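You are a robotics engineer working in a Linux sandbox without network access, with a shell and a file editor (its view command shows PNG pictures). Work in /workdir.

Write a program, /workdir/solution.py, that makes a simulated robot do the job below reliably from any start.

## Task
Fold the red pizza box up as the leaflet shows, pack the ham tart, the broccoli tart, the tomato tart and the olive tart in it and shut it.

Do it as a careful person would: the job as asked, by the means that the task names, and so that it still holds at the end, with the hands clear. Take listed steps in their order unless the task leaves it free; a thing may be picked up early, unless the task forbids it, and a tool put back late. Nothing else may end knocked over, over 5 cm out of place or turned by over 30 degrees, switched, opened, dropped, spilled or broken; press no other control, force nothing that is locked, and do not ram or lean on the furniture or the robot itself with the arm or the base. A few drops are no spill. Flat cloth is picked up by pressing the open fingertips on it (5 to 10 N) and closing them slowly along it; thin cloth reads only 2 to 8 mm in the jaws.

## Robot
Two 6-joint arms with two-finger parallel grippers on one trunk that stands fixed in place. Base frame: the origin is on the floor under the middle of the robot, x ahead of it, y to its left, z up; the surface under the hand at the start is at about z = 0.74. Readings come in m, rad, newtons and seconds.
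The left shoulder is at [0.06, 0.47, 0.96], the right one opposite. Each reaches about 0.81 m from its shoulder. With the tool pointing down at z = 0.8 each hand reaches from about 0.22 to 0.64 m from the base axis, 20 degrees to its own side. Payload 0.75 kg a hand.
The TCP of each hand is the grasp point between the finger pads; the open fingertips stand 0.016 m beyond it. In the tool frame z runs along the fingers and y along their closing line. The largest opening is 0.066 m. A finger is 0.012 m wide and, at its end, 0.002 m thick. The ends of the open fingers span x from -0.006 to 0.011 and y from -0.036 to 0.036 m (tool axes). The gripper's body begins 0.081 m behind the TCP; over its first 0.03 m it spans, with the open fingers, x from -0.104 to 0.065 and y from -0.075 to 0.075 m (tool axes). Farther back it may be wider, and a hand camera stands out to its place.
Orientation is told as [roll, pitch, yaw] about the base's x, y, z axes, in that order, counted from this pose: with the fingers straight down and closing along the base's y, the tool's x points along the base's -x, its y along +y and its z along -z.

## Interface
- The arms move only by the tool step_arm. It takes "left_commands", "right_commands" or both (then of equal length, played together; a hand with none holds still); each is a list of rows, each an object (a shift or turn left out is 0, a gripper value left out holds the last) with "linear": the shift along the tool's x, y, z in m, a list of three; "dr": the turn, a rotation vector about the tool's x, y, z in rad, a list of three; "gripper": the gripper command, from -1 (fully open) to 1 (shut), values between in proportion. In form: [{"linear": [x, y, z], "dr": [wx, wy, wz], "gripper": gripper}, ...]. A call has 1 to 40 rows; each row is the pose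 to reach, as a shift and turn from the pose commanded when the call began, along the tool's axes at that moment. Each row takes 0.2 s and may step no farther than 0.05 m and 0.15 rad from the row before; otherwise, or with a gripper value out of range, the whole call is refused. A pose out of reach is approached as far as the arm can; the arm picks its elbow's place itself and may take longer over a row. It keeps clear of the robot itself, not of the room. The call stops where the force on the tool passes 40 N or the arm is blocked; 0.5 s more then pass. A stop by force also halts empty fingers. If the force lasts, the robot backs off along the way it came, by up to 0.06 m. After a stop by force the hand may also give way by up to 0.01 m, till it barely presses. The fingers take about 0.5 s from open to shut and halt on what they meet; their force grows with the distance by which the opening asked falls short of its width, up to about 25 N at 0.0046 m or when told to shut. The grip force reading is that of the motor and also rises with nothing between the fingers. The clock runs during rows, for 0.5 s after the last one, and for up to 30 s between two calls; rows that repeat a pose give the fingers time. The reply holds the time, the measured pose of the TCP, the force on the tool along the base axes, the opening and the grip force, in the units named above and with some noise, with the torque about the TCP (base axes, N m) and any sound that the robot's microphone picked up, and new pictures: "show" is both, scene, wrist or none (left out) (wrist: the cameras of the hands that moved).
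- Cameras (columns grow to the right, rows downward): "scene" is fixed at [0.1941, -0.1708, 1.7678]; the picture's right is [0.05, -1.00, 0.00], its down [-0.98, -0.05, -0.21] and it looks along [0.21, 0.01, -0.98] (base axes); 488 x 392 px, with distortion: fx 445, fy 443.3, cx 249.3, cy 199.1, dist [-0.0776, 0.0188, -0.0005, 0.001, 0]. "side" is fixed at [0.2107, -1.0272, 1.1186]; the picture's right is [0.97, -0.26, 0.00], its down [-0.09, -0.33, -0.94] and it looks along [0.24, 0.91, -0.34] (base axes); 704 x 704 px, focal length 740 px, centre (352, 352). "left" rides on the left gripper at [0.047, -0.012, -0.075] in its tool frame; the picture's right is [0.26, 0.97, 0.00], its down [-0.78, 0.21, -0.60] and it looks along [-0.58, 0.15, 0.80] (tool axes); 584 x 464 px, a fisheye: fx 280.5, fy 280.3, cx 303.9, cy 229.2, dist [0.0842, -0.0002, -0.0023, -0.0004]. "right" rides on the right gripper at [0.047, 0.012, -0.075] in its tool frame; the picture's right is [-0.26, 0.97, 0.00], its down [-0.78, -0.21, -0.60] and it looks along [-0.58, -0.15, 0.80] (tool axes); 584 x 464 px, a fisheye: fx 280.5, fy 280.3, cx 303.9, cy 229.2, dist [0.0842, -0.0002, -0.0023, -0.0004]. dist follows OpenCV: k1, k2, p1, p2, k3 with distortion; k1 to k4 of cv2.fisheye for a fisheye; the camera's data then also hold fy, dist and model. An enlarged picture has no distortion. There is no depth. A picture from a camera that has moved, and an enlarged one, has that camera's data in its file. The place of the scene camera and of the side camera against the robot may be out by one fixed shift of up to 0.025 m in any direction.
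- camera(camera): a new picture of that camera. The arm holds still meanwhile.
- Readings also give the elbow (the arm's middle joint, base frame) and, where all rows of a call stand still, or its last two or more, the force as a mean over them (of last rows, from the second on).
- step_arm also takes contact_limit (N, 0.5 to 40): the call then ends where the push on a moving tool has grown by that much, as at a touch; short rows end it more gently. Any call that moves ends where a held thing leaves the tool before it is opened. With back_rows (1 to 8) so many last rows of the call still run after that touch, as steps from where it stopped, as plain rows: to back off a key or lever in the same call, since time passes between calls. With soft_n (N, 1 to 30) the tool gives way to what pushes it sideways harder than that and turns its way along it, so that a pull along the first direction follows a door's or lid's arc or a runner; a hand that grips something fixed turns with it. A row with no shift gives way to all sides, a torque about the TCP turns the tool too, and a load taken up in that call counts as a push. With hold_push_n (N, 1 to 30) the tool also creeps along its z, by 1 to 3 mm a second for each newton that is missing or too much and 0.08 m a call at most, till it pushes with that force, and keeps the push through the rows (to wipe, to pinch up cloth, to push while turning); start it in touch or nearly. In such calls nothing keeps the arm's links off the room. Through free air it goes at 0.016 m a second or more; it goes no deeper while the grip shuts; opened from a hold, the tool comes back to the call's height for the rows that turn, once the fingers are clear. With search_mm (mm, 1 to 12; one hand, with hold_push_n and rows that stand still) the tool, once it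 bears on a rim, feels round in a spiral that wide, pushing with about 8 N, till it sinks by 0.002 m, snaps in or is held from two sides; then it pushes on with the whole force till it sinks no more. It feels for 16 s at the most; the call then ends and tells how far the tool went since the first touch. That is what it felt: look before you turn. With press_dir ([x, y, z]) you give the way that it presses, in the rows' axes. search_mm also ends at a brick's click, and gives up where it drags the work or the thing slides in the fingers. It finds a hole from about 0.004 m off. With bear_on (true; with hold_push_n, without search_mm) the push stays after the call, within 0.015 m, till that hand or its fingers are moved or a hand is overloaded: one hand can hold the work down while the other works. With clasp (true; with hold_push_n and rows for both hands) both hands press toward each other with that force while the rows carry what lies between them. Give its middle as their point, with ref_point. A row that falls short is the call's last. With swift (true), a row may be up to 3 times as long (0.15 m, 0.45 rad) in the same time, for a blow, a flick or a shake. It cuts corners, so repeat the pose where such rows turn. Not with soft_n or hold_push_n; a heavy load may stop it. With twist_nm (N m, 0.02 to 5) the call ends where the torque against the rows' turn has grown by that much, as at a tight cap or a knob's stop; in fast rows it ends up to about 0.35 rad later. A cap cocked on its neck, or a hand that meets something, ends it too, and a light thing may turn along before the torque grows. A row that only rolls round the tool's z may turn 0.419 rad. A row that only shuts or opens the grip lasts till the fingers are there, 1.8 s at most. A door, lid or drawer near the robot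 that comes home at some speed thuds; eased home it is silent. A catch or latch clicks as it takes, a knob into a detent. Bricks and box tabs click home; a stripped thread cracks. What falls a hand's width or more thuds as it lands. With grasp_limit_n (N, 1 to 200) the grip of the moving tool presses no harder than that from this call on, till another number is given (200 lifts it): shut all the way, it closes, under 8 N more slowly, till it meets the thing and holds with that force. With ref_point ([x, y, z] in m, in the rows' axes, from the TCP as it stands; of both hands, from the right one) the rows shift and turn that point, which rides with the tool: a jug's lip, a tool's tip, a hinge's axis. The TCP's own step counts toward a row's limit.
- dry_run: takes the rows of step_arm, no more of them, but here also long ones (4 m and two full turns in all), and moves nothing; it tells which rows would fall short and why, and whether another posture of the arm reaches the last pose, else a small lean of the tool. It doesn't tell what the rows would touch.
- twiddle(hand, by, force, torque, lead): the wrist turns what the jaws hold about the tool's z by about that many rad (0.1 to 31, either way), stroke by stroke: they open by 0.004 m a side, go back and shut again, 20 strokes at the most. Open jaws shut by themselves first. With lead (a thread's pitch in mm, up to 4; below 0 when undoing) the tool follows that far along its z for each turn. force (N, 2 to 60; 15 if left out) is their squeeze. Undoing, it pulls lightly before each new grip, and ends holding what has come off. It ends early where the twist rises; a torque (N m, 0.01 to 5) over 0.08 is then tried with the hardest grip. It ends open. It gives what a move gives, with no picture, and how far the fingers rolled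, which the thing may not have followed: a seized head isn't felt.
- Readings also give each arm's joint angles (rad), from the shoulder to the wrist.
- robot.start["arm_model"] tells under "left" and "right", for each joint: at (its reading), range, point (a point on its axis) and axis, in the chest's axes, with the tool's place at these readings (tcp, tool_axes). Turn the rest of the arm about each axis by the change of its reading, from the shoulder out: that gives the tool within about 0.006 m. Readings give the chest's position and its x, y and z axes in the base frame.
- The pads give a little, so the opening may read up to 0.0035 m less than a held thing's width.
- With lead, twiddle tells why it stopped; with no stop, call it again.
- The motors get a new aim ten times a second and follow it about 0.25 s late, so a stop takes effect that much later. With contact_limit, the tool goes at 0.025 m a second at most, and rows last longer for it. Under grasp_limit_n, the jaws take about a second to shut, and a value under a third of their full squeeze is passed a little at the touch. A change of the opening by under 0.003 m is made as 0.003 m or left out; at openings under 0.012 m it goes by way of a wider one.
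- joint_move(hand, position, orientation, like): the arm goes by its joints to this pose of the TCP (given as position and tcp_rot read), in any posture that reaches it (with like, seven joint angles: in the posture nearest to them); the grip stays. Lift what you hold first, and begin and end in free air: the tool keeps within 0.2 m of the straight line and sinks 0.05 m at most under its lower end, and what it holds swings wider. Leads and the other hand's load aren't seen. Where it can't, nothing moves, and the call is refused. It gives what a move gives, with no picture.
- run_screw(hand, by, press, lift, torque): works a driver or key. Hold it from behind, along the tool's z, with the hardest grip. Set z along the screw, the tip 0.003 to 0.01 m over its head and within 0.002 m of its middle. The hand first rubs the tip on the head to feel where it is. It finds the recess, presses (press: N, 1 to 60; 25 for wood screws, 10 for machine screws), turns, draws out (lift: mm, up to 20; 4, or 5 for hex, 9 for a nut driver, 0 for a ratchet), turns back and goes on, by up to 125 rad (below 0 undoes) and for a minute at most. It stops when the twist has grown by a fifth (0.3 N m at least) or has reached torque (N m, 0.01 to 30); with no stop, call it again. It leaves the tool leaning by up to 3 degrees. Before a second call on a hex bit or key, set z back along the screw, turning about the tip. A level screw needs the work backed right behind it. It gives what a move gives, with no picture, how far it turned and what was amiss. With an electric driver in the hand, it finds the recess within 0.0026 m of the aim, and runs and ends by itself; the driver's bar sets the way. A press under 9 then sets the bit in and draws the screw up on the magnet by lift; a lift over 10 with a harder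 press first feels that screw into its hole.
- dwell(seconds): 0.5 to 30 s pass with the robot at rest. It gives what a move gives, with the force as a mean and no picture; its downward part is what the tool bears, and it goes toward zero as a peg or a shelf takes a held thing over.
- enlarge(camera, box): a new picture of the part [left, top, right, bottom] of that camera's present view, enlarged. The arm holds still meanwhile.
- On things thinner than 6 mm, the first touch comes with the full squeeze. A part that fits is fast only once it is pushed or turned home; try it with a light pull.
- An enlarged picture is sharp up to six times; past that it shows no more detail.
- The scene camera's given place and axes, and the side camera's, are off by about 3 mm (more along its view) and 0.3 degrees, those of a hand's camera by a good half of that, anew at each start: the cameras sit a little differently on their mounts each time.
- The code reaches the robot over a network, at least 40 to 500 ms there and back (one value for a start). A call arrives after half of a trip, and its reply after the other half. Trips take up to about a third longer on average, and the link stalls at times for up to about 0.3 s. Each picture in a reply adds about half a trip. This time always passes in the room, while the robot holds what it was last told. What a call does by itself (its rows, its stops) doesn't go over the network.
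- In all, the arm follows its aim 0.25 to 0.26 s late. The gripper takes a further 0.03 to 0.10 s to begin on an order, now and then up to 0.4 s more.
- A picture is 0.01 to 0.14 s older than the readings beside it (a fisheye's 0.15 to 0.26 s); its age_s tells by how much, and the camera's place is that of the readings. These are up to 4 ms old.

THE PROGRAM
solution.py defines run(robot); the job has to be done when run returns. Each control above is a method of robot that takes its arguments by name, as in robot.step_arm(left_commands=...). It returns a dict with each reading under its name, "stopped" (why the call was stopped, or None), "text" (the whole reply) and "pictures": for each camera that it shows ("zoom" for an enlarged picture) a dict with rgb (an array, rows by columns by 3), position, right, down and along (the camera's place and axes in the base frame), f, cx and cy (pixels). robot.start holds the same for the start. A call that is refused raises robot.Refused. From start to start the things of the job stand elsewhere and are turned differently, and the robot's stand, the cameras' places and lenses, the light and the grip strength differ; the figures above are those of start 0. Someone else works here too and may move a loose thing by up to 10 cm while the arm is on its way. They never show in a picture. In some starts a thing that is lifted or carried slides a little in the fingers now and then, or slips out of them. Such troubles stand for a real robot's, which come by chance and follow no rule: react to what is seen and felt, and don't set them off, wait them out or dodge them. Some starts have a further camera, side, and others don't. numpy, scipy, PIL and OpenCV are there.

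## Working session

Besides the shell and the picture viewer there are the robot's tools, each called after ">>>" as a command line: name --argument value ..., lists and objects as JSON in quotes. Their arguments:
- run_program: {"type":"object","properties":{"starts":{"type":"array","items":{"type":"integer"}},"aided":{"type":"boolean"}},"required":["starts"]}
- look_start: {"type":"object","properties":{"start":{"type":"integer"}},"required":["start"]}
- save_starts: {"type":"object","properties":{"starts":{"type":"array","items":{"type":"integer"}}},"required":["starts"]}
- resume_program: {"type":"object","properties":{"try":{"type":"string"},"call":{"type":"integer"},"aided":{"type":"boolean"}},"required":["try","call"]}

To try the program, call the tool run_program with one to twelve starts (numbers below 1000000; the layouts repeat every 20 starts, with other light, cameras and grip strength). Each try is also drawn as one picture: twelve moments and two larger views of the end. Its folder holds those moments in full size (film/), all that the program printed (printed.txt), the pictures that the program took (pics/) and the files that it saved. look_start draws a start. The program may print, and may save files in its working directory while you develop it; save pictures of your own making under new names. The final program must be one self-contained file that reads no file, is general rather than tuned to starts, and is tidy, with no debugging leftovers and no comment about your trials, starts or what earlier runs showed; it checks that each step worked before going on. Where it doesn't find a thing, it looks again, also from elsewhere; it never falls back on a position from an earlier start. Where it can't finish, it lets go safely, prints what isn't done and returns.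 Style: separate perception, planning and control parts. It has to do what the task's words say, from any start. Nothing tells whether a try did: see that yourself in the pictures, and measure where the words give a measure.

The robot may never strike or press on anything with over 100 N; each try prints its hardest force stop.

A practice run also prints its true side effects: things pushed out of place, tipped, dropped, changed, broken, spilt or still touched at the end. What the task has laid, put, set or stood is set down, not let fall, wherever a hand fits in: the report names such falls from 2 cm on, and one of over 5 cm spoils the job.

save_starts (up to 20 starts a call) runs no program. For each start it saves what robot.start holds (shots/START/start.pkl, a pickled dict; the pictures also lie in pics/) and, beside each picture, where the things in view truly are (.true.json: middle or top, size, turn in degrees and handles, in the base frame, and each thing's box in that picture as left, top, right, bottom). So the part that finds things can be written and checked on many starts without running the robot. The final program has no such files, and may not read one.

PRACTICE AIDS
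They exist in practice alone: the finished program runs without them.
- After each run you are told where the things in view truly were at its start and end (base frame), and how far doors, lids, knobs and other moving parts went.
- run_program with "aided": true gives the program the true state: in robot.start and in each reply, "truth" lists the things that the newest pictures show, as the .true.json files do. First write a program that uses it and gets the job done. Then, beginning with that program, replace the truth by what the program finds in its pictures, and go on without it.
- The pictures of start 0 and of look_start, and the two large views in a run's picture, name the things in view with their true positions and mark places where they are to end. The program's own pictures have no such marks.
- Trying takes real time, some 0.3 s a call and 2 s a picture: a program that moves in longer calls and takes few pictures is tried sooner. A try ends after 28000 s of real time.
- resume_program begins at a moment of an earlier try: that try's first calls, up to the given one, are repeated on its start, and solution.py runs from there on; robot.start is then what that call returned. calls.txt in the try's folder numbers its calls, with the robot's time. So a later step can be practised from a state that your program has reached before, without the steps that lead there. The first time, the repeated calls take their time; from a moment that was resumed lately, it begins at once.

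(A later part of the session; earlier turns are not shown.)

```bash
cd /workdir; cat dev/a_geo.py dev/b_box.py dev/c_see.py
```

```text
from copy import copy
from dataclasses import dataclass, field, replace

import cv2
import numpy as np
from scipy.ndimage import map_coordinates
from scipy.optimize import least_squares
from scipy.spatial.transform import Rotation

# ---------------------------------------------------------------------------
# Geometry
# ---------------------------------------------------------------------------

MM = 0.001
X, Y, Z = np.eye(3)
rad, deg = np.radians, np.degrees
TOOL_DOWN = np.diag([-1.0, 1.0, -1.0])
OPEN = 66 * MM


def vec(*values):
    return np.array(values, float)


def unit(v):
    return v / np.linalg.norm(v)


def rot(rotvec):
    return Rotation.from_rotvec(rotvec).as_matrix()


def rotvec(matrix):
    return Rotation.from_matrix(matrix).as_rotvec()


def rot_x(a):
    c, s = np.cos(a), np.sin(a)
    return np.array([[1, 0, 0], [0, c, -s], [0, s, c]])


def rot_y(a):
    c, s = np.cos(a), np.sin(a)
    return np.array([[c, 0, s], [0, 1, 0], [-s, 0, c]])


def rot_z(a):
    c, s = np.cos(a), np.sin(a)
    return np.array([[c, -s, 0], [s, c, 0], [0, 0, 1]])


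def wrap(angle):
    return (angle + np.pi) % (2 * np.pi) - np.pi


def tool_axes(along, closing):
    """Tool orientation with the fingers along one direction, closing along another."""
    z = unit(along)
    y = unit(closing - z * (closing @ z))
    return np.stack([np.cross(y, z), y, z], axis=1)


class Failure(Exception):
    """A step of the job could not be done."""


@dataclass
class Way:
    """A true tool pose, with the opening asked and the force and torque to exert there."""

    p: np.ndarray
    R: np.ndarray
    width: float = OPEN
    force: np.ndarray = field(default_factory=lambda: np.zeros(3))
    torque: np.ndarray = field(default_factory=lambda: np.zeros(3))

    def toward(self, other, t):
        def mix(a, b):
            return a + (b - a) * t

        R = self.R @ rot(rotvec(self.R.T @ other.R) * t)
        return Way(mix(self.p, other.p), R, mix(self.width, other.width),
                   mix(self.force, other.force), mix(self.torque, other.torque))

    def shifted(self, by, **changes):
        return replace(self, p=self.p + by, **changes)


class Kinematics:
    """Joint angles to tool pose and back, for one arm."""

    UPPER, OFFSET, FORE, HAND = 0.3, 0.06, 0.3, 0.2
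    LOW = vec(-3.054, -1.815, 0.035, -3.054, -1.8326, -3.054)
    HIGH = vec(3.054, 1.2217, 3.1067, 3.054, 2.199, 3.054)
    FLANGE = np.array([[0, 0, 1], [0, 1, 0], [-1, 0, 0.0]])

    def __init__(self, side):
        left = side == "left"
        self.shoulder = vec(0.06, 0.47 if left else -0.47, 0.96)
        self.sign = vec(-1, 1, 1, -1, 1, -1) if left else np.ones(6)

    def chain(self, q):
        """Tool position and axes, then each joint's axis and a point on it."""
        q = q * self.sign
        waist = rot_z(q[0])
        upper = waist @ rot_y(q[1])
        fore = upper @ rot_y(q[2] - np.pi / 2)
        rolled = fore @ rot_x(q[3])
        hand = rolled @ rot_y(q[4]) @ rot_x(q[5])
        elbow = self.shoulder + upper @ vec(self.OFFSET, 0, self.UPPER)
        wrist = elbow + fore[:, 0] * self.FORE
        axes = np.array([Z, waist[:, 1], waist[:, 1], fore[:, 0], rolled[:, 1], hand[:, 0]])
        points = np.array([self.shoulder, self.shoulder, elbow, wrist, wrist, wrist])
        return wrist + hand[:, 0] * self.HAND, hand @ self.FLANGE, axes * self.sign[:, None], points

    def forward(self, q):
        return self.chain(q)[:2]

    def inverse(self, p, R):
        """Joint angles with the elbow up and the wrist bent down, or None if too far."""
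        w = p - R[:, 2] * self.HAND - self.shoulder
        reach, span = np.hypot(w[0], w[1]), np.linalg.norm(w)
        a, b = np.hypot(self.OFFSET, self.UPPER), self.FORE
        if not 0.1 < span < a + b:
            return None
        bend = np.arctan2(self.OFFSET, self.UPPER)
        q0 = np.arctan2(w[1], w[0])
        q1 = np.arctan2(reach, w[2]) - np.arccos((a * a + span * span - b * b) / (2 * a * span)) - bend
        q2 = np.pi - np.arccos((a * a + b * b - span * span) / (2 * a * b)) + bend
        m = (rot_z(q0) @ rot_y(q1 + q2 - np.pi / 2)).T @ R @ self.FLANGE.T
        q3 = np.arctan2(m[1, 0], -m[2, 0])
        q4 = np.arccos(np.clip(m[0, 0], -1, 1))
        q5 = np.arctan2(m[0, 1], m[0, 2])
        return vec(q0, q1, q2, q3, q4, q5) * self.sign

    def margin(self, q):
        """How far (rad) a posture is from the joints' ends and from a straight wrist or elbow."""
        if q is None:
            return -1.0
        q = q * self.sign
        return min((q - self.LOW).min(), (self.HIGH - q).min(), q[4] - 0.2, q[2] - 0.35)


# ---------------------------------------------------------------------------
# The box: its die-cut shape, and where its panels are once creases are bent
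# ---------------------------------------------------------------------------

TABLE = 0.74
CARD = 3 * MM


@dataclass
class Panel:
    """A panel of the flat blank: x toward the left side, y toward the front wall."""

    parent: str
    hinge: np.ndarray
    out: np.ndarray
    corners: np.ndarray

    @property
    def length(self):
        return ((self.corners - self.hinge) @ self.out).max()

    def depth(self, points):
        """How far points of the blank's plane lie inside the (convex) panel."""
        a = self.corners[:, :2]
        side = np.roll(a, -1, axis=0) - a
        inward = np.stack([-side[:, 1], side[:, 0]], axis=1) / np.linalg.norm(side, axis=1)[:, None]
        return (points[:, :2] @ inward.T - (a * inward).sum(1)).min(1)


def die_cut():
    panels = {}

    def add(name, parent, hinge, out, corners):
        corners = np.array([(*c, 0) for c in corners]) * MM
        if np.cross(corners[1] - corners[0], corners[2] - corners[1])[2] < 0:
            corners = corners[::-1]
        panels[name] = Panel(parent, vec(*hinge, 0) * MM, vec(*out, 0), corners)

    def strip(name, parent, y0, x0, y1, x1):
        add(name, parent, (0, y0), (0, np.sign(y1 - y0)), [(x0, y0), (x1, y1), (-x1, y1), (-x0, y0)])

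    strip("base", "", -91.6, 86.5, 91.6, 86.5)
    strip("front wall", "base", 91.6, 88, 144.7, 88)
    strip("wall top", "front wall", 144.7, 84.4, 151.5, 84.4)
    strip("inner wall", "wall top", 151.5, 84.4, 202.6, 81.2)
    strip("back wall", "base", -91.6, 88, -145, 88)
    strip("lid", "back wall", -145, 82, -317.5, 82)
    strip("flap", "lid", -317.5, 76, -361.5, 65.5)
    side = [(86.5, -88.3), (139.7, -88.3), (139.7, 88.3), (86.5, 88.3)]
    ear = [(90.1, 88.3), (137.8, 88.3), (137.8, 128.1), (127.9, 148.3), (90.1, 148.3)]
    wing = [(82, -151), (91, -152.5), (103, -160), (115, -177), (126.5, -200), (126.5, -293), (82, -310)]
    for hand, sx in (("left", 1), ("right", -1)):
        add(f"{hand} side", "base", (sx * 86.5, 0), (sx, 0), [(sx * x, y) for x, y in side])
        add(f"{hand} wing", "lid", (sx * 82, -246), (sx, 0), [(sx * x, y) for x, y in wing])
        for end, sy in (("front", 1), ("back", -1)):
            add(f"{hand} {end} ear", f"{hand} side", (sx * 114, sy * 88.3), (0, sy),
                [(sx * x, sy * y) for x, y in ear])
    return panels


PANELS = die_cut()
NAMES = list(PANELS)
TAB_SPAN, SLOT_SPAN = (32 * MM, 65 * MM), (83.1 * MM, 87.7 * MM)


def cut_edges(step=4 * MM):
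    """Points along the blank's cut edges, their outward normals and their panels' numbers."""
    rows = []

    def add(name, a, b):
        length = np.linalg.norm(b - a)
        normal = np.cross((b - a) / length, Z)
        for s in np.arange(3 * MM, length - 2.5 * MM, step):
            point = a + (b - a) * s / length
            tab = name == "inner wall" and normal[1] > 0.9 and \
                TAB_SPAN[0] - 3 * MM < abs(point[0]) < TAB_SPAN[1] + 3 * MM
            beyond = (point + normal * 0.5 * MM)[None]
            joined = any(other != name and p.depth(beyond)[0] > 0 for other, p in PANELS.items())
            if not tab and not joined:
                rows.append((point, normal, NAMES.index(name)))

    for name, panel in PANELS.items():
        for a, b in zip(panel.corners, np.roll(panel.corners, -1, axis=0)):
            add(name, a, b)
    for low, high in (TAB_SPAN, (-TAB_SPAN[1], -TAB_SPAN[0])):
        add("base", vec(high, SLOT_SPAN[0], 0), vec(low, SLOT_SPAN[0], 0))
        add("base", vec(low, SLOT_SPAN[1], 0), vec(high, SLOT_SPAN[1], 0))
    return [np.array(column) for column in zip(*rows)]


EDGE_POINTS, EDGE_NORMALS, EDGE_PANELS = cut_edges()


def carried_by(name):
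    """The panel and all that hang on it."""
    return [name] + [n for child, p in PANELS.items() if p.parent == name for n in carried_by(child)]


@dataclass
class Box:
    """Where the middle of the base lies (on its underside), and each crease's angle."""

    p: np.ndarray
    heading: float
    angles: dict = field(default_factory=lambda: dict.fromkeys(NAMES[1:], 0.0))

    @property
    def R(self):
        return rot_z(self.heading)

    def at(self, x, y, z=0.0):
        return self.p + self.R @ vec(x, y, z)

    def bent(self, **angles):
        return replace(self, angles={**self.angles, **angles})

    def frames(self):
        """For each panel, the shift and turn that take it from the flat blank to its place."""
        frames = {"base": (self.p + Z * CARD / 2, self.R)}
        for name in NAMES[1:]:
            panel = PANELS[name]
            p, R = frames[panel.parent]
            a = self.angles[name]
            bent = R @ (rot_x(a * panel.out[1]) if panel.out[1] else rot_y(-a * panel.out[0]))
            frames[name] = (p + (R - bent) @ panel.hinge, bent)
        return [np.array(column) for column in zip(*frames.values())]

    def place(self, points, panels):
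        """World positions of points of the flat blank that lie on the numbered panels."""
        p, R = self.frames()
        return p[panels] + np.einsum("nij,nj->ni", R[panels], points)

    def point(self, name, x, y, z=0.0):
        return self.place(vec(x, y, z)[None], [NAMES.index(name)])[0]

    def outlines(self):
        return [p + panel.corners @ R.T for p, R, panel in zip(*self.frames(), PANELS.values())]

    def hides(self, eye, points, panels):
        """Which points are hidden from the eye by another panel."""
        hidden = np.zeros(len(points), bool)
        for number, (p, R, panel) in enumerate(zip(*self.frames(), PANELS.values())):
            start, ends = (eye - p) @ R, (points - p) @ R
            behind = (ends[:, 2] * np.sign(start[2]) < 0) & (panels != number)
            t = start[2] / np.where(behind, start[2] - ends[:, 2], 1.0)
            hidden |= behind & (panel.depth(start + (ends - start) * t[:, None]) > -2.5 * MM)
        return hidden


# ---------------------------------------------------------------------------
# Perception
# ---------------------------------------------------------------------------


class View:
    """A picture, the camera's lens and pose, and how red each pixel is."""

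    FINGER = np.array([(x, y, z) for z, xs, ys in ((19, (-7, 10), (-2, 4)), (-62, (-26, 25), (5, 44)))
                       for x in xs for y in ys]) * MM

    def __init__(self, picture):
        self.lens, self.rgb = picture, np.asarray(picture["rgb"])
        self.p = np.array(picture["position"], float)
        u, _, vt = np.linalg.svd(np.stack([picture[k] for k in ("right", "down", "along")], axis=1))
        self.R = u @ vt
        self.pivot = self.p
        self.log = np.log(cv2.GaussianBlur(self.rgb.astype(np.float32), (0, 0), 0.7) + 8)
        self.red = self.log @ np.float32([1, -2, 1])
        self.clear = np.ones(self.red.shape, np.uint8)

    def mask_hand(self, p, R, width):
        """Leave out the fingers of the hand that carries the camera, and the lens's dark rim."""
        rows, columns = np.indices(self.clear.shape)
        self.clear[np.hypot(columns - self.lens["cx"], rows - self.lens["cy"]) > 1.15 * self.lens["f"]] = 0
        t = np.linspace(0, 1, 9)[:, None, None, None]
        for sign in (1, -1):
            corners = (self.FINGER + Y * width / 2) * (1, sign, 1)
            chords = (corners[:, None] * t + corners * (1 - t)).reshape(-1, 3)
            hull = cv2.convexHull(self.project(p + chords @ R.T).astype(np.int32))
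            cv2.fillConvexPoly(self.clear, hull, 0)

    def pixels(self, local):
        lens, x, y, z = self.lens, local[..., 0], local[..., 1], local[..., 2]
        if lens.get("model") == "fisheye":
            r = np.hypot(x, y) + 1e-12
            t = np.arctan2(r, z)
            scale = t * np.polyval([*lens["dist"][::-1], 1], np.minimum(t, 1.5) ** 2) / r
            x, y = x * scale, y * scale
        else:
            z = np.maximum(z, 1e-3)
            x, y = x / z, y / z
            if lens.get("dist") is not None:
                k1, k2, p1, p2, k3 = lens["dist"]
                r2 = np.minimum(x * x + y * y, 1.5)
                scale = 1 + r2 * (k1 + r2 * (k2 + r2 * k3))
                x, y = (x * scale + 2 * p1 * x * y + p2 * (r2 + 2 * x * x),
                        y * scale + 2 * p2 * x * y + p1 * (r2 + 2 * y * y))
        return np.stack([lens["f"] * x + lens["cx"], lens.get("fy", lens["f"]) * y + lens["cy"]], axis=-1)

    def project(self, points):
        return self.pixels((points - self.p) @ self.R)

    def sample(self, image, pixels, outside=0.0):
        return map_coordinates(image, [pixels[..., 1], pixels[..., 0]], order=1, cval=outside, output=float)

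    def sees(self, pixels):
        return self.sample(self.clear, pixels) > 0.99


@dataclass
class Edges:
    """Points on the box's cut edges, with where and which way round they show in a picture."""

    points: np.ndarray
    panels: np.ndarray
    pixels: np.ndarray
    normals: np.ndarray

    def __getitem__(self, which):
        return Edges(self.points[which], self.panels[which], self.pixels[which], self.normals[which])

    def __len__(self):
        return len(self.points)

    def misfit(self, view, box, p, R):
        """Distance in pixels from each edge as seen to the box as a camera at p, R would see it."""
        local = (box.place(self.points, self.panels) - p) @ R
        return ((view.pixels(local) - self.pixels) * self.normals).sum(1)


def expected_edges(view, box, names=NAMES):
    """The rims of the red faces that are turned toward the camera and in plain sight."""
    chosen = np.isin(EDGE_PANELS, [NAMES.index(name) for name in names])
    flat, out, panels = EDGE_POINTS[chosen], EDGE_NORMALS[chosen], EDGE_PANELS[chosen]
    sight = view.p - box.place(flat, panels)
    facing = (sight * box.frames()[1][panels, :, 2]).sum(1) / np.linalg.norm(sight, axis=1)
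    flat = flat + np.outer(np.sign(facing), Z * CARD / 2)
    points = box.place(flat, panels)
    pixels = view.project(points)
    along = view.project(box.place(flat + np.cross(Z, out) * MM, panels)) - pixels
    normals = along[:, ::-1] * (1, -1) / np.linalg.norm(along, axis=1)[:, None]
    across = ((view.project(box.place(flat + out * MM, panels)) - pixels) * normals).sum(1)
    normals *= np.sign(across)[:, None]
    plain = view.sees(pixels) & ~box.hides(view.p, points, panels) & (np.abs(facing) > 0.07)
    return Edges(flat, panels, pixels, normals)[plain]


def red_steps(view, edges, reach):
    """How sharply the red falls off at each half pixel within reach of the expected edges."""
    offsets = np.arange(-reach - 2.5, reach + 2.51, 0.5)
    lines = edges.pixels[:, None] + edges.normals[:, None] * offsets[:, None]
    red = np.where(view.sees(lines), view.sample(view.red, lines), np.nan)
    smooth = (red[:, :-2] + red[:, 1:-1] + red[:, 2:]) / 3
    steps = np.where(smooth[:, :-6] > 0.4, smooth[:, :-6] - smooth[:, 6:], 0.0)
    return offsets[4:-4], np.nan_to_num(steps)


def measured_edges(view, edges, reach):
    """Those expected edges that show within reach, moved to where they do."""
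    offsets, steps = red_steps(view, edges, reach)
    rows = np.arange(len(edges))
    peak = (steps[:, 1:-1] >= steps[:, :-2]) & (steps[:, 1:-1] > steps[:, 2:])
    nearness = 1 - 0.4 * np.abs(offsets[1:-1]) / reach
    best = (np.minimum(steps[:, 1:-1], 0.6) * peak * nearness).argmax(1) + 1
    before, top, after = (steps[rows, best + k] for k in (-1, 0, 1))
    shift = offsets[best] + 0.25 * (before - after) / np.minimum(before - 2 * top + after, -1e-6)
    found = (top > 0.2) & peak[rows, best - 1]
    return replace(edges, pixels=edges.pixels + edges.normals * shift[:, None])[found]


def robust_solve(misfit, start, spread, scale, rounds=3):
    """Gauss-Newton on pixel misfits, heeding outliers little; each unknown is drawn toward 0."""
    x = start.copy()
    for _ in range(rounds):
        r = misfit(x)
        J = np.stack([(misfit(x + 1e-6 * e) - r) / 1e-6 for e in np.eye(len(x))], axis=1)
        weight = 0.25 / (1 + (r / scale) ** 2) ** 2
        information = J.T @ (J * weight[:, None]) + np.diag(spread ** -2.0)
        x -= np.linalg.solve(information, J.T @ (r * weight) + x / spread ** 2)
    return x, np.sqrt(np.diag(np.linalg.inv(information)))


@dataclass
class Sighting:
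    """The box as fitted to a picture."""

    box: Box
    edges: Edges
    share: float
    doubt: dict


def fit_box(view, box, reaches, loose=(), slack=1.0, names=NAMES):
    """Fit the box's place and its creases' angles to the edges in a picture.

    The loose creases may be at any angle, the others near the known one. Slack
    scales how far the camera's height and lean are distrusted.
    """
    creases = [name for name in NAMES[1:] if name in loose or abs(box.angles[name]) > 0.01]
    spread = vec(0.03, 0.03, 1.5 * MM * slack, 0.2, rad(0.4) * slack, rad(0.4) * slack,
                 *(rad(30 if name in loose else 1.5) for name in creases))

    def state(x):
        angles = {name: box.angles[name] + change for name, change in zip(creases, x[6:])}
        lean = rot_x(x[4]) @ rot_y(x[5])
        return (Box(box.p + x[:3], box.heading + x[3], {**box.angles, **angles}),
                view.pivot + lean @ (view.p - view.pivot), lean @ view.R)

    x, leaned = np.zeros(len(spread)), copy(view)
    for reach in reaches:
        fitted, leaned.p, leaned.R = state(x)
        expected = expected_edges(leaned, fitted, names)
        edges = measured_edges(view, expected, reach)
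        x, doubt = robust_solve(lambda x: edges.misfit(view, *state(x)), x, spread, max(1.0, reach / 2))
    edges = edges[np.abs(edges.misfit(view, *state(x))) < 1.2]
    return Sighting(state(x)[0], edges, len(edges) / max(len(expected), 60),
                    {"place": np.hypot(*doubt[:2]), **dict(zip(creases, doubt[6:]))})


def scan_creases(view, box, names, low, high):
    """The box with these creases at the common angle at which their panels' edges show best."""
    def score(angle):
        edges = expected_edges(view, box.bent(**dict.fromkeys(names, angle)), carried_by(names[0]))
        steps = red_steps(view, edges, 1.5)[1].max(1)
        return np.clip(steps, 0, 0.5).sum() / (len(edges) + 8)

    best = max(np.arange(low, high, rad(2) / len(names)), key=score)
    return box.bent(**dict.fromkeys(names, best))


def search_box(view, box, headings, radius):
    """The box moved to where, within radius of its place, its red shape fits the picture best."""
    cell, half = 4 * MM, 100
    count = int(radius / cell) + half
    dx, dy = np.meshgrid(*[np.arange(-count, count + 1) * cell] * 2)
    pixels = view.project(np.stack([box.p[0] + dx, box.p[1] + dy, np.full_like(dx, TABLE)], axis=-1))
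    seen = view.sees(pixels)
    red = np.clip((view.sample(view.red - np.median(view.red), pixels) - 0.3) / 0.25, 0, 1) * seen
    inside, beside = np.float32(red - 0.35 * seen), np.float32(red)
    best = (-np.inf, box)
    for heading in headings:
        shape = np.zeros((2 * half + 1, 2 * half + 1), np.float32)
        for outline in replace(box, heading=heading).outlines():
            rays = outline - view.p
            shadow = view.p + rays * ((TABLE - view.p[2]) / np.minimum(rays[:, 2:], -0.02))
            cv2.fillConvexPoly(shape, np.round((shadow - box.p)[:, :2] / cell + half).astype(np.int32), 1)
        rim = cv2.dilate(shape, np.ones((9, 9))) - shape
        score = cv2.matchTemplate(inside, shape, cv2.TM_CCORR) - 2 * cv2.matchTemplate(beside, rim, cv2.TM_CCORR)
        _, top, _, place = cv2.minMaxLoc(score)
        if top > best[0]:
            shift = (vec(*place, 0) - (count - half) * (X + Y)) * cell
            best = (top, replace(box, p=box.p + shift, heading=heading))
    return best[1]


@dataclass
class Shot:
    """A wrist picture of the flat blank, for calibrating the arm that took it."""

    q: np.ndarray
    view: View
    edges: Edges


def calibrate(arm, shots, box, box_known):
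    """Find the arm's joint offsets and its camera's seat; returns the box and the misfit in pixels."""
    shift, place = (6 * MM, 1e-5) if box_known else (2 * MM, 0.03)
    spread = vec(*[0.05] * 6, *[shift] * 3, *[2 * MM] * 3, *[0.004] * 3, place, place, 3 * place)

    def apply(x):
        arm.offset, arm.shift, arm.seat = x[:6], x[6:9], x[9:15]
        return replace(box, p=box.p + vec(*x[15:17], 0), heading=box.heading + x[17])

    def misfit(x):
        moved = apply(x)
        return np.concatenate([s.edges.misfit(s.view, moved, *arm.camera(s.q)) for s in shots])

    x = np.zeros(len(spread))
    for scale in (40, 6, 2):
        x, _ = robust_solve(misfit, x, spread, scale)
    error = np.median(np.abs(misfit(x)))
    return apply(x), error
```

```bash
cd /workdir; cat dev/e_plan.py dev/f_ctl.py
```

```text
# ---------------------------------------------------------------------------
# Planning
# ---------------------------------------------------------------------------

TIP, TIP_X, TIP_HALF, TIP_THICK = 16 * MM, 2 * MM, 5.5 * MM, 1.6 * MM
FINGER_LEAN = rad(7)
PRESS, PUSH = 20.0, 14.0
HOVER = TABLE + 85 * MM


def hand_axes(yaw, lean_x=0.0, lean_y=0.0):
    """Fingers down, turned by yaw; then the fingertips swung toward the base's x and y."""
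    return rot_y(-lean_x) @ rot_x(lean_y) @ rot_z(yaw) @ TOOL_DOWN


def finger_points(width):
    """Points along the edges and faces of both fingers, in the tool's axes."""
    tip = np.array([(-5.5, 0, 0), (0, 0, 0), (5.5, 0, 0), (5.5, 2, 0), (0, 2, 0), (-5.5, 2, 0)]) * MM
    root = np.array([(-20, 8.6, -70), (0, 8.6, -70), (20, 8.6, -70), (30, 30, -70), (0, 36, -70), (-30, 30, -70)]) * MM
    t = np.linspace(0, 1, 20)[:, None, None]
    finger = (tip + (root - tip) * t).reshape(-1, 3) + vec(TIP_X, width / 2, TIP)
    return np.concatenate([finger, finger * (1, -1, 1)])


def clearance(box, names, way):
    """How near the fingers pass to these panels as they come straight down to a pose."""
    points = way.p + finger_points(way.width) @ way.R.T
    points = (points + np.arange(0, 60, 3)[:, None, None] * MM * Z).reshape(-1, 3)
    nearest = np.inf
    for name, p, R in zip(NAMES, *box.frames()):
        if name in names:
            flat = (points - p) @ R
            beside, off = np.maximum(-PANELS[name].depth(flat), 0), np.maximum(np.abs(flat[:, 2]) - CARD / 2, 0)
            nearest = min(nearest, np.hypot(beside, off).min())
    return nearest


def calibration_ways(side, box):
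    """Hand poses that show the flat blank from varied postures."""
    middle = box.at(0, -80 * MM)[1]
    front = box.at(0, 200 * MM)[1]
    if side == "right":
        table = [(0.40, middle + 0.16, 0.17, 0, 0, 0), (0.46, middle + 0.10, 0.12, -80, 8, 25),
                 (0.46, middle - 0.02, 0.13, -100, -25, 0), (0.44, middle - 0.13, 0.12, -60, 0, -28),
                 (0.34, middle - 0.10, 0.19, 10, -15, 0), (0.33, middle - 0.02, 0.12, 70, -25, -10),
                 (0.35, middle + 0.09, 0.12, 90, 0, 28), (0.42, middle + 0.12, 0.13, 30, -20, -15)]
    else:
        near = max(front + 0.08, 0.0)
        table = [(0.33, near + 0.04, 0.24, -30, 0, -25), (0.40, near + 0.02, 0.16, -90, 10, -30),
                 (0.30, near - 0.02, 0.14, -130, 0, -20), (0.28, near - 0.05, 0.15, -60, 20, -35),
                 (0.38, near + 0.02, 0.20, 0, -15, -35), (0.30, near + 0.03, 0.26, -100, 0, -10)]
    return [Way(vec(x, y, TABLE + z), hand_axes(*rad(angles))) for x, y, z, *angles in table]


@dataclass
class Stance:
    """One fingertip stands on the card and holds it down while the other finger works.

    The hand is posed about that anchor: the working finger lies toward out,
    roll leans the hand away from it, and pitch leans it across that line.
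    """

    anchor: np.ndarray
    out: np.ndarray
    sign: int = 1
    pitch: float = 0.0

    def axes(self, roll=0.0, yaw=0.0):
        out = rot_z(yaw) @ self.out
        along, closing = out * np.sin(roll) - Z * np.cos(roll), out * np.cos(roll) + Z * np.sin(roll)
        return tool_axes(along, closing * self.sign) @ rot_y(self.pitch * self.sign)

    def foot(self, R, width):
        """From the TCP to the anchor finger's place on the card."""
        corners = [R @ vec(TIP_X + x, -self.sign * (width / 2 + y), TIP)
                   for x in (-TIP_HALF, TIP_HALF) for y in (0, TIP_THICK)]
        return vec(*(R @ vec(TIP_X, -self.sign * (width / 2 + TIP_THICK), TIP))[:2], min(c[2] for c in corners))

    def way(self, width, roll=0.0, yaw=0.0, height=0.0, squeeze=0.0, press=0.0, pull=0.0):
        R = self.axes(roll, yaw)
        foot = self.foot(R, width)
        force = -Z * press - rot_z(yaw) @ self.out * pull
        return Way(self.anchor + Z * height - foot, R, max(width - squeeze, 0.0), force, np.cross(foot, force))

    def as_felt(self, arm):
        """The same stance about the place where the anchor finger now is."""
        p, R = arm.pose()
        return replace(self, anchor=p + self.foot(R, arm.width))


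@dataclass
class Flap:
    """A panel to bend up off the table, in the plane across its crease."""

    name: str
    creases: tuple
    spots: tuple
    deepest: float
    top_roll: float = rad(35)
    lead: float = rad(60)
    away: float = 0.0

    def angle(self, box):
        return sum(box.angles[name] for name in self.creases)

    def bent(self, box, angle):
        """The box with the flap at this angle; of two creases, the one that has given way gives more."""
        weaker = max(self.creases[::-1], key=box.angles.get)
        return box.bent(**{weaker: box.angles[weaker] + angle - self.angle(box)})

    def stance(self, box, inset, spot, sign, pitch):
        panel = PANELS[self.creases[0]]
        flat = panel.hinge - panel.out * (inset + TIP_THICK) + np.abs(np.cross(Z, panel.out)) * spot
        return Stance(box.at(flat[0], flat[1], CARD), box.R @ panel.out, sign, pitch)

    def section(self, box):
        """Points on the flap's two faces: (outward, up) from the floor at its crease."""
        first = PANELS[self.creases[0]]
        names = [name for name in carried_by(self.creases[0]) if PANELS[name].out @ first.out > 0.5]
        flat = [(PANELS[name].hinge + first.out * s + Z * z, NAMES.index(name)) for name in names
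                for s in np.linspace(0, PANELS[name].length, 50) for z in (-CARD / 2, CARD / 2)]
        points = box.place(*map(np.array, zip(*flat))) - box.at(*first.hinge[:2], CARD)
        return points @ np.stack([box.R @ first.out, Z], axis=1)

    def opening(self, box, inset, roll):
        """The opening at which the working finger touches the flap."""
        points = self.section(box) + (inset, 0)
        across, up = points @ vec(np.cos(roll), np.sin(roll)), points @ vec(-np.sin(roll), np.cos(roll))
        return (across - np.maximum(up, 0) * np.tan(FINGER_LEAN))[up > -1.5 * MM].max()

    def widest_inset(self, box, gap):
        """How far inside the crease the anchor can stand with the flap between the open fingers."""
        return max(OPEN - gap - self.opening(box, 0.0, 0.0), 4.5 * MM)

    def highest_peak(self, inset):
        """Past a moderate angle the fingertip pushes near the crease, and needs a deep inset for leverage."""
        return rad(125) if inset < 0.65 * self.deepest else np.inf


FLAPS = {flap.name: flap for flap in (
    Flap("left side", ("left side",), (0, -0.03, 0.03, -0.06, 0.06), 45 * MM),
    Flap("right side", ("right side",), (0, -0.03, 0.03, -0.06, 0.06), 45 * MM),
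    Flap("inner wall", ("wall top", "inner wall"), (0, -0.018, 0.018), 46 * MM),
    Flap("front wall", ("front wall",), (0,), 20 * MM, rad(45), rad(45), rad(12)),
    Flap("left wing", ("left wing",), (0, -0.033, 0.033), 42 * MM),
    Flap("right wing", ("right wing",), (0, -0.033, 0.033), 42 * MM),
    Flap("flap", ("flap",), (0, -0.025, 0.025, -0.05, 0.05), 42 * MM))}


def strain(arm, ways):
    """How ill a path suits the arm: 0 with room in all joints, over 100 if out of reach."""
    margin = arm.margin(ways)
    if margin < 0:
        return 100 - margin
    return 30 * max(0.0, 0.15 - margin) + 0.05 * abs(arm.joints(ways[0])[5] - arm.q[5])


def best_stance(arm, flap, box):
    """The most upright stance from which the arm can roll that far with room in its joints."""
    def cost(choice):
        stances = [flap.stance(box, inset, *choice) for inset in (5 * MM, flap.deepest)]
        ways = [s.way(50 * MM, r) for s in stances for r in np.linspace(0, flap.top_roll, 4)]
        return strain(arm, ways + [stances[0].way(OPEN, height=0.08)]) + 3 * abs(choice[2]) + 4 * abs(choice[0])

    choices = [(spot, sign, rad(pitch)) for spot in flap.spots for sign in (1, -1)
               for pitch in (0, 8, -8, 15, -15, 22, -22)]
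    best = min(choices, key=cost)
    return best, cost(best)


def overfold_path(flap, box, stance, inset, peak):
    """Poses that squeeze and roll a raised flap from one angle to another; and those that let it back."""
    bend, back, start = [], [], flap.angle(box)
    for angle in np.linspace(start, peak, 2 + int((peak - start) / rad(5))):
        roll = np.clip(angle - flap.lead, 0, flap.top_roll)
        width = min(flap.opening(flap.bent(box, angle), inset, roll), OPEN)
        load = np.clip((angle - start) / rad(40), 0, 1)
        over = np.clip((angle - rad(105)) / rad(35), 0, 1)
        way = stance.way(width, roll, squeeze=3 * MM * load, press=PRESS - 6 * over, pull=5 * load)
        push = -Z * PUSH * over
        tip = way.R @ vec(TIP_X, stance.sign * width / 2, TIP)
        bend.append(replace(way, force=way.force + push, torque=way.torque + np.cross(tip, push)))
        back.append(stance.way(min(width + 3 * MM, OPEN), roll, press=8))
    return bend, back[::-1][1::2]


EAR_ROLL, EAR_RADIUS = rad(5), 44 * MM


def ear_sweep(box, name, sign, peak, room=10 * MM):
    """Plan a pinch that sweeps an ear of an upright side round toward the anchor finger.

    The anchor stands on the floor where the ear is to get to: at the peak angle,
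    or as far round as the opening allows. The working fingertip circles the crease.
    Returns the stance, the angle to be reached and the hand's (opening, yaw) on the way.
    """
    panel, angle = PANELS[name], box.angles[name]
    turning = np.cross(panel.out, -X * np.sign(panel.hinge[0]))[2]
    crease = box.at(PANELS[panel.parent].hinge[0], panel.hinge[1], CARD)

    def ray(a):
        return box.R @ rot_z(turning * a) @ panel.out

    for reached in np.arange(min(peak, angle + rad(100)), angle, -rad(4)):
        bearing = reached + rad(2)
        anchor, out = crease + ray(bearing) * EAR_RADIUS, ray(bearing - np.pi / 2)
        pitch = np.interp(reached, rad((100, 140)), rad((10, -12)))
        stance, steps = Stance(anchor - out * TIP_THICK, out, sign, turning * pitch), []
        for gap in rad(np.arange(4, 150, 3)):
            longest = EAR_RADIUS * np.cos(gap) + np.sqrt(OPEN ** 2 - (EAR_RADIUS * np.sin(gap)) ** 2)
            span = crease + ray(bearing - gap) * min(EAR_RADIUS, longest) - anchor
            width, yaw = np.linalg.norm(span), np.arctan2(np.cross(out, span)[2], out @ span)
            steps.insert(0, (width, yaw))
            if bearing - gap < angle and clearance(box, (name,), stance.way(width, EAR_ROLL, yaw)) > room:
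                return stance, reached, steps
    raise Failure(f"there is no room for the fingers at the {name}")


def straighten_path(box, sign, bend):
    """Close on the leaning front wall, so that the inner finger's face opens the inner wall to this bend."""
    out, hook = box.R @ Y, FLAPS["inner wall"]

    def way(t, spare):
        bent = hook.bent(box, hook.angle(box) + (bend - hook.angle(box)) * t)
        bent = bent.bent(**{"front wall": box.angles["front wall"] + rad(20) * t})
        foot = bent.point("front wall", 0, PANELS["front wall"].hinge[1] + 22 * MM, CARD / 2)
        edge = bent.point("inner wall", 0, PANELS["inner wall"].corners[:, 1].max(), CARD / 2) - foot
        fold = bent.point("wall top", *PANELS["inner wall"].hinge[:2], -CARD / 2) - foot
        R = Stance(foot, out, sign).axes(np.arctan2(-edge @ out, edge[2]) - FINGER_LEAN)
        width = fold @ R[:, 1] * sign + fold @ R[:, 2] * np.tan(FINGER_LEAN) + MM
        return Way(foot - R @ vec(TIP_X, -sign * width / 2, TIP), R, min(width + spare, OPEN), -Z * 2 * t)

    around = way(0, OPEN)
    return ([around.shifted(-around.R[:, 2] * 85 * MM), around, way(0, 0.0)],
            [way(t, -4 * MM) for t in np.linspace(0.1, 1, 10)],
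            [way(t, 6 * MM) for t in (0.8, 0.6)] + [way(0.5, OPEN), way(0.5, OPEN).shifted(-way(0.5, OPEN).R[:, 2] * 85 * MM)])


def lock_path(box, sign, lap=18 * MM, drag=0 * MM):
    """One finger tips the inner wall over, which draws the front wall upright; then both close on the two.

    It starts with the finger's back on the wall's edge, and goes a little farther in
    than the walls need, so that friction helps.
    """
    crease, out, hook = box.at(0, PANELS["front wall"].hinge[1]), box.R @ Y, FLAPS["inner wall"]
    end = PANELS["inner wall"].corners[:, 1].max()

    def way(tip, roll=0.0, width=OPEN, press=0.0, squeeze=0.0):
        R = Stance(crease, out, sign).axes(rad(roll))
        return Way(tip - R @ vec(TIP_X, -sign * width / 2, TIP), R, max(width - squeeze, 0.0), -Z * press)

    def spot(front, top, inner):
        bent = box.bent(**{"front wall": rad(front), "wall top": rad(top), "inner wall": rad(inner)})
        return bent.point("inner wall", 0, end - lap, -CARD / 2) - out * drag

    edge = box.point("inner wall", 0, end, -CARD / 2) + lap * (out * np.cos(rad(30)) - Z * np.sin(rad(30)))
    over = [way(edge + Z * 14 * MM, 35), way(edge + Z * 2 * MM, 35), way(spot(66, 10, 72), 32, press=3),
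            way(spot(80, 14, 80), 22, press=5), way(spot(90, 16, 88), 10, press=6), way(spot(90, 16, 104), 0, press=8)]
    wall = crease + out * (CARD / 2 - drag)
    tips = [spot(90, 18, 116), spot(90, 22, 130), wall - out * 14 * MM + Z * 20 * MM]
    down = [way(tip, 0, (wall - tip) @ out, 8, 3 * MM) for tip in tips]
    return over + down + [way(wall - out * 10 * MM + Z * 13 * MM, 0, 10 * MM, 8, OPEN)]


def wall_grip(box, name, sign, width, height=0.0):
    """The fingers astride the middle of an upright wall."""
    panel = PANELS[name]
    middle = box.point(name, *(panel.hinge + panel.out * 25 * MM))
    return Way(middle + Z * (TIP + height), tool_axes(-Z, box.R @ panel.out * sign), width)


def extent(box):
    """The least and the greatest x and y of the box."""
    corners = np.concatenate(box.outlines())[:, :2]
    return corners.min(0), corners.max(0)


def slide_path(box, x, y, heading, limit):
    """Places of the box on its way to a new one, held back where it would pass the limit in x or y."""
    places = []
    for t in np.linspace(0, 1, 13)[1:]:
        moved = replace(box, p=box.p + (vec(x, y, box.p[2]) - box.p) * t, heading=box.heading + wrap(heading - box.heading) * t)
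        places.append(replace(moved, p=moved.p - vec(*np.maximum(extent(moved)[1] - limit, 0), 0)))
    return places


LID_LAP, FLAP_LAP = 30 * MM, 25 * MM


def lid_at(box, *angles):
    """The box with its back wall, lid and perhaps flap at these angles in degrees."""
    return box.bent(**dict(zip(("back wall", "lid", "flap"), rad(angles))))


def side_hold(box, width, back_off=0.0, press=0.0, tilt=rad(50)):
    """The fingers, slanting in from the front with the camera below, astride the side nearer to the robot."""
    R = tool_axes(-box.R @ Y * np.sin(tilt) - Z * np.cos(tilt), box.R @ X)
    spot = box.point("right side", PANELS["right side"].hinge[0] - 44 * MM, 33 * MM)
    foot, force = R @ vec(TIP_X, 0, TIP), -Z * press
    return Way(spot - foot - R[:, 2] * back_off, R, width, force, np.cross(foot, force))


def flap_grip(box, sign, width, back_off=0.0):
    """The fingers astride the lid's flap, along its faces."""
    panel = PANELS["flap"]
    R = box.frames()[1][NAMES.index("flap")]
    out = R @ panel.out
    return Way(box.point("flap", *panel.hinge) + out * (18 * MM + TIP + back_off), tool_axes(-out, R[:, 2] * sign), width)


def lid_push(box, R, foot, width, off, press=0.0, lap=26 * MM):
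    """A fingertip on the lid's outer face near the flap, or the finger's flank on the corner between them."""
    axes = box.frames()[1][NAMES.index("lid")]
    spot = box.point("lid", -20 * MM, PANELS["flap"].hinge[1] + lap, -CARD / 2 - off)
    points = finger_points(width)
    flank = (points[points[:, 1] * foot[1] >= 0] - foot) @ R.T @ axes
    return Way(spot - R @ foot - axes[:, 2] * flank[flank[:, 1] > -lap, 2].max(), R, width, -Z * press)


def lid_scoop(box, sign, off=0.0, tilt=rad(50)):
    """Both fingers, side by side, under the lid's far end."""
    R = tool_axes(box.R @ Y * np.sin(tilt) - Z * np.cos(tilt), box.R @ X * sign)
    return lid_push(box, R, vec(TIP_X, 0, TIP), 50 * MM, off, lap=18 * MM)


def lid_fork(box, sign, tilt, width=OPEN, off=0.0, press=0.0):
    """One fingertip on the lid, the other ahead of it and beyond the flap."""
    R = Stance(box.p, box.R @ Y, sign).axes(tilt)
    return lid_push(box, R, vec(TIP_X, -sign * width / 2, TIP), width, off, press, LID_LAP)


def lid_cage(box, sign, press=0.0):
    """One fingertip on the lid and one on its flap, which is thereby held at its angle."""
    crease = PANELS["flap"].hinge[1]
    rear = box.point("lid", -20 * MM, crease + LID_LAP, -CARD / 2)
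    span = box.point("flap", -20 * MM, crease - FLAP_LAP, -CARD / 2) - rear
    return lid_fork(box, sign, np.arctan2(span[2], span @ box.R @ Y), np.linalg.norm(span) - MM, press=press)


def flap_tuck(box, off=0.0, push=0.0, tilt=rad(50)):
    """Both fingertips, side by side and slanting in from the front, on the flap's outer face."""
    R = tool_axes(-box.R @ Y * np.sin(tilt) - Z * np.cos(tilt), box.R @ X)
    normal = box.frames()[1][NAMES.index("flap")][:, 2]
    spot = box.point("flap", -20 * MM, PANELS["flap"].hinge[1] - FLAP_LAP, -CARD / 2 - off - TIP_HALF * abs(R[:, 0] @ normal))
    return Way(spot - R @ vec(TIP_X, 0, TIP), R, 40 * MM, normal * push)


def back_stop(box, sign, off=0.0, push=0.0, tilt=rad(40)):
    """The shut fingertips against the top of the back wall."""
    R = Stance(box.p, box.R @ Y, sign).axes(tilt)
    spot = box.point("back wall", -20 * MM, PANELS["lid"].hinge[1] + 11 * MM, -CARD / 2 - TIP_THICK - off)
    return Way(spot - R @ vec(TIP_X, 0, TIP), R, 0.0, box.R @ Y * push)


# ---------------------------------------------------------------------------
# Control
# ---------------------------------------------------------------------------


class Arm:
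    """Turns true tool poses into commands, allowing for soft, sticky, offset joints."""

    STIFFNESS = vec(165, 245, 420, 50, 115, 15)
    FRICTION = vec(0.7, 4.5, 5.0, 2.5, 2.5, 2.5) * 0.001
    LOAD_FRICTION = vec(0, 28, 0, 0, 0, 0) * 0.001
    WEIGHT = 15.0
    SAG = vec(0, 49, 25, 70, 25, 0) * 0.001

    def __init__(self, side, reply):
        self.side = side
        self.kin = Kinematics(side)
        self.offset, self.shift, self.seat = np.zeros(6), np.zeros(3), np.zeros(6)
        self.bias, self.lean = np.zeros(6), np.zeros(6)
        self.read(reply)
        view = View(reply["pictures"][side])
        self.mount = (self.read_R.T @ (view.p - self.read_p), self.read_R.T @ view.R)
        self.goal = Way(*self.pose(), self.width)
        self.restart()
        self.adrift = True

    def read(self, reply):
        side = self.side
        self.read_p = np.array(reply[side + "_position"])
        self.read_R = Rotation.from_euler("xyz", reply[side + "_tcp_rot"]).as_matrix() @ TOOL_DOWN
        self.width = reply[side + "_width"]
        self.grip_force = reply[side + "_grip_force"]
        self.force = np.array(reply[side + "_contact_force"])
        q = self.kin.inverse(self.read_p, self.read_R)
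        self.q = np.delete(reply[side + "_joint angles"], 2) if q is None else q

    def restart(self):
        """Take the measured pose as the commanded one, as the robot does after a stop."""
        self.command = (self.read_p, self.read_R)
        self.goal = Way(*self.pose(), self.goal.width)
        self.lean[:] = 0

    def pose(self, q=None):
        """Where the tool truly is at these (or the present) joint readings."""
        p, R = self.kin.forward((self.q if q is None else q) + self.offset)
        return p + self.shift, R

    def camera(self, q=None):
        p, R = self.pose(q)
        return p + R @ (self.mount[0] + self.seat[:3]), R @ rot(self.seat[3:]) @ self.mount[1]

    def view(self, picture):
        view = View(picture)
        view.mask_hand(self.read_p, self.read_R, self.width)
        view.p, view.R = self.camera()
        view.pivot = self.pose()[0]
        return view

    def joints(self, way):
        q = self.kin.inverse(way.p - self.shift, way.R)
        return None if q is None else q - self.offset

    def margin(self, ways):
        return min(self.kin.margin(self.joints(way)) for way in ways)

    def aim(self, way):
        """The pose to command so that the tool comes to rest at the way point."""
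        q, before = self.joints(way), self.joints(self.goal)
        if q is None:
            raise Failure(f"the {self.side} hand can't reach that far")
        if before is not None:
            self.lean = np.clip(self.lean + (q - before) / 0.002, -1, 1)
            self.bias *= np.exp(-np.abs(q - before).max() / 0.3)
        self.goal = way
        p, R, axes, points = self.kin.chain(q)
        lever = np.cross(axes, p - 0.1 * R[:, 2] - points)[:, 2]
        borne = max(0.0, 1 + way.force[2] / self.WEIGHT)
        friction = self.lean * (self.FRICTION + self.LOAD_FRICTION * np.abs(lever) * borne)
        load = (np.cross(axes, p - points) @ way.force + axes @ way.torque) / self.STIFFNESS
        return self.kin.forward(q + self.bias + friction + self.SAG * lever + load)

    def learn_error(self):
        """Fold what is left of the position error into the next commands."""
        error = self.joints(self.goal) - self.q
        off = np.abs(error) > 0.0008
        self.bias = np.clip(self.bias + error * off, -0.03, 0.03)
        self.lean = np.where(off, np.sign(error), self.lean)

    def error(self):
        return np.linalg.norm(self.pose()[0] - self.goal.p)


class Rig:
    """The robot: plays paths on its arms and takes pictures."""

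    ROW_SHIFT, ROW_TURN, ROWS = 0.048, 0.145, 40

    def __init__(self, robot):
        self.robot = robot
        self.reply = robot.start
        self.arms = {side: Arm(side, robot.start) for side in ("left", "right")}
        self.left, self.right = self.arms["left"], self.arms["right"]

    def note(self, reply):
        if "left_position" in reply:
            self.reply = reply
            for arm in self.arms.values():
                arm.read(reply)
        return reply

    def anchor(self, arm):
        """Make the commanded pose known exactly; only in free air."""
        p, R = arm.aim(Way(*arm.pose(), arm.goal.width))
        angles = Rotation.from_matrix(R @ TOOL_DOWN).as_euler("xyz")
        self.note(self.robot.joint_move(hand=arm.side, position=p.tolist(), orientation=angles.tolist()))
        arm.command, arm.adrift = (p, R), False

    def play(self, paths, speed=0.03, turn=0.1, hold=1, **options):
        """Move arms through their way points (speed in m, turn in rad a row); True unless stopped."""
        rows = {arm: self._rows(arm, ways, speed, turn) for arm, ways in paths.items()}
        count = max(len(r) for r in rows.values()) + hold
        for r in rows.values():
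            r += [r[-1]] * (count - len(r))
        for first in range(0, count, self.ROWS):
            calls = {}
            for arm, r in rows.items():
                part, (p0, R0) = r[first:first + self.ROWS], arm.command
                calls[arm.side + "_commands"] = [
                    {"linear": (R0.T @ (w.p - p0)).tolist(), "dr": rotvec(R0.T @ w.R).tolist(),
                     "gripper": float(np.clip(1 - 2 * w.width / OPEN, -1, 1))} for w in part]
                arm.command = (part[-1].p, part[-1].R)
            reply = self.note(self.robot.step_arm(**calls, **options))
            for arm in rows:
                arm.adrift |= f"{arm.side} hand out of reach" in reply["text"]
                if reply["stopped"]:
                    arm.restart()
            if reply["stopped"]:
                return False
        return True

    def _rows(self, arm, ways, speed, turn):
        def steps(a, b, shift, angle):
            need = max(np.linalg.norm(b.p - a.p) / shift, np.linalg.norm(rotvec(a.R.T @ b.R)) / angle)
            count = max(1, int(np.ceil(need - 1e-6)))
            return [a.toward(b, (i + 1) / count) for i in range(count)]

        rows, last = [], Way(*arm.command, arm.goal.width)
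        for way in ways:
            for step in steps(arm.goal, way, speed, turn):
                row = Way(*arm.aim(step), step.width)
                rows += steps(last, row, self.ROW_SHIFT, self.ROW_TURN)
                last = row
        return rows

    def move(self, arm, ways, **options):
        return self.play({arm: ways}, **options)

    def travel(self, arm, way, height, **options):
        """Go to a pose by way of a safe height, turning the wrist as its joints allow."""
        if arm.adrift:
            self.anchor(arm)
        start = replace(arm.goal, force=np.zeros(3), torque=np.zeros(3))
        ends = [w.shifted(Z * max(0.0, height - w.p[2])) for w in (start, way)]
        q0, q1 = (arm.joints(w) for w in ends)
        if q0 is None or q1 is None:
            raise Failure(f"the {arm.side} hand can't reach that far")
        count = 1 + int(np.abs(q1 - q0).max() / 0.3)
        ways = ends[:1]
        for t in np.arange(1, count + 1) / count:
            ways.append(replace(ends[0].toward(ends[1], t), R=arm.pose(q0 + (q1 - q0) * t)[1]))
        return self.move(arm, ways + [way], speed=0.035, turn=0.13, **options)

    def picture(self, arm):
        """What the resting hand's camera sees."""
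        return arm.view(self.note(self.robot.camera(camera=arm.side))["pictures"][arm.side])

    def settle(self, arm, tolerance=0.8 * MM, tries=3):
        """Trim a free hand onto its goal."""
        for _ in range(tries):
            if arm.error() < tolerance:
                break
            arm.learn_error()
            self.move(arm, [arm.goal], hold=2)
```

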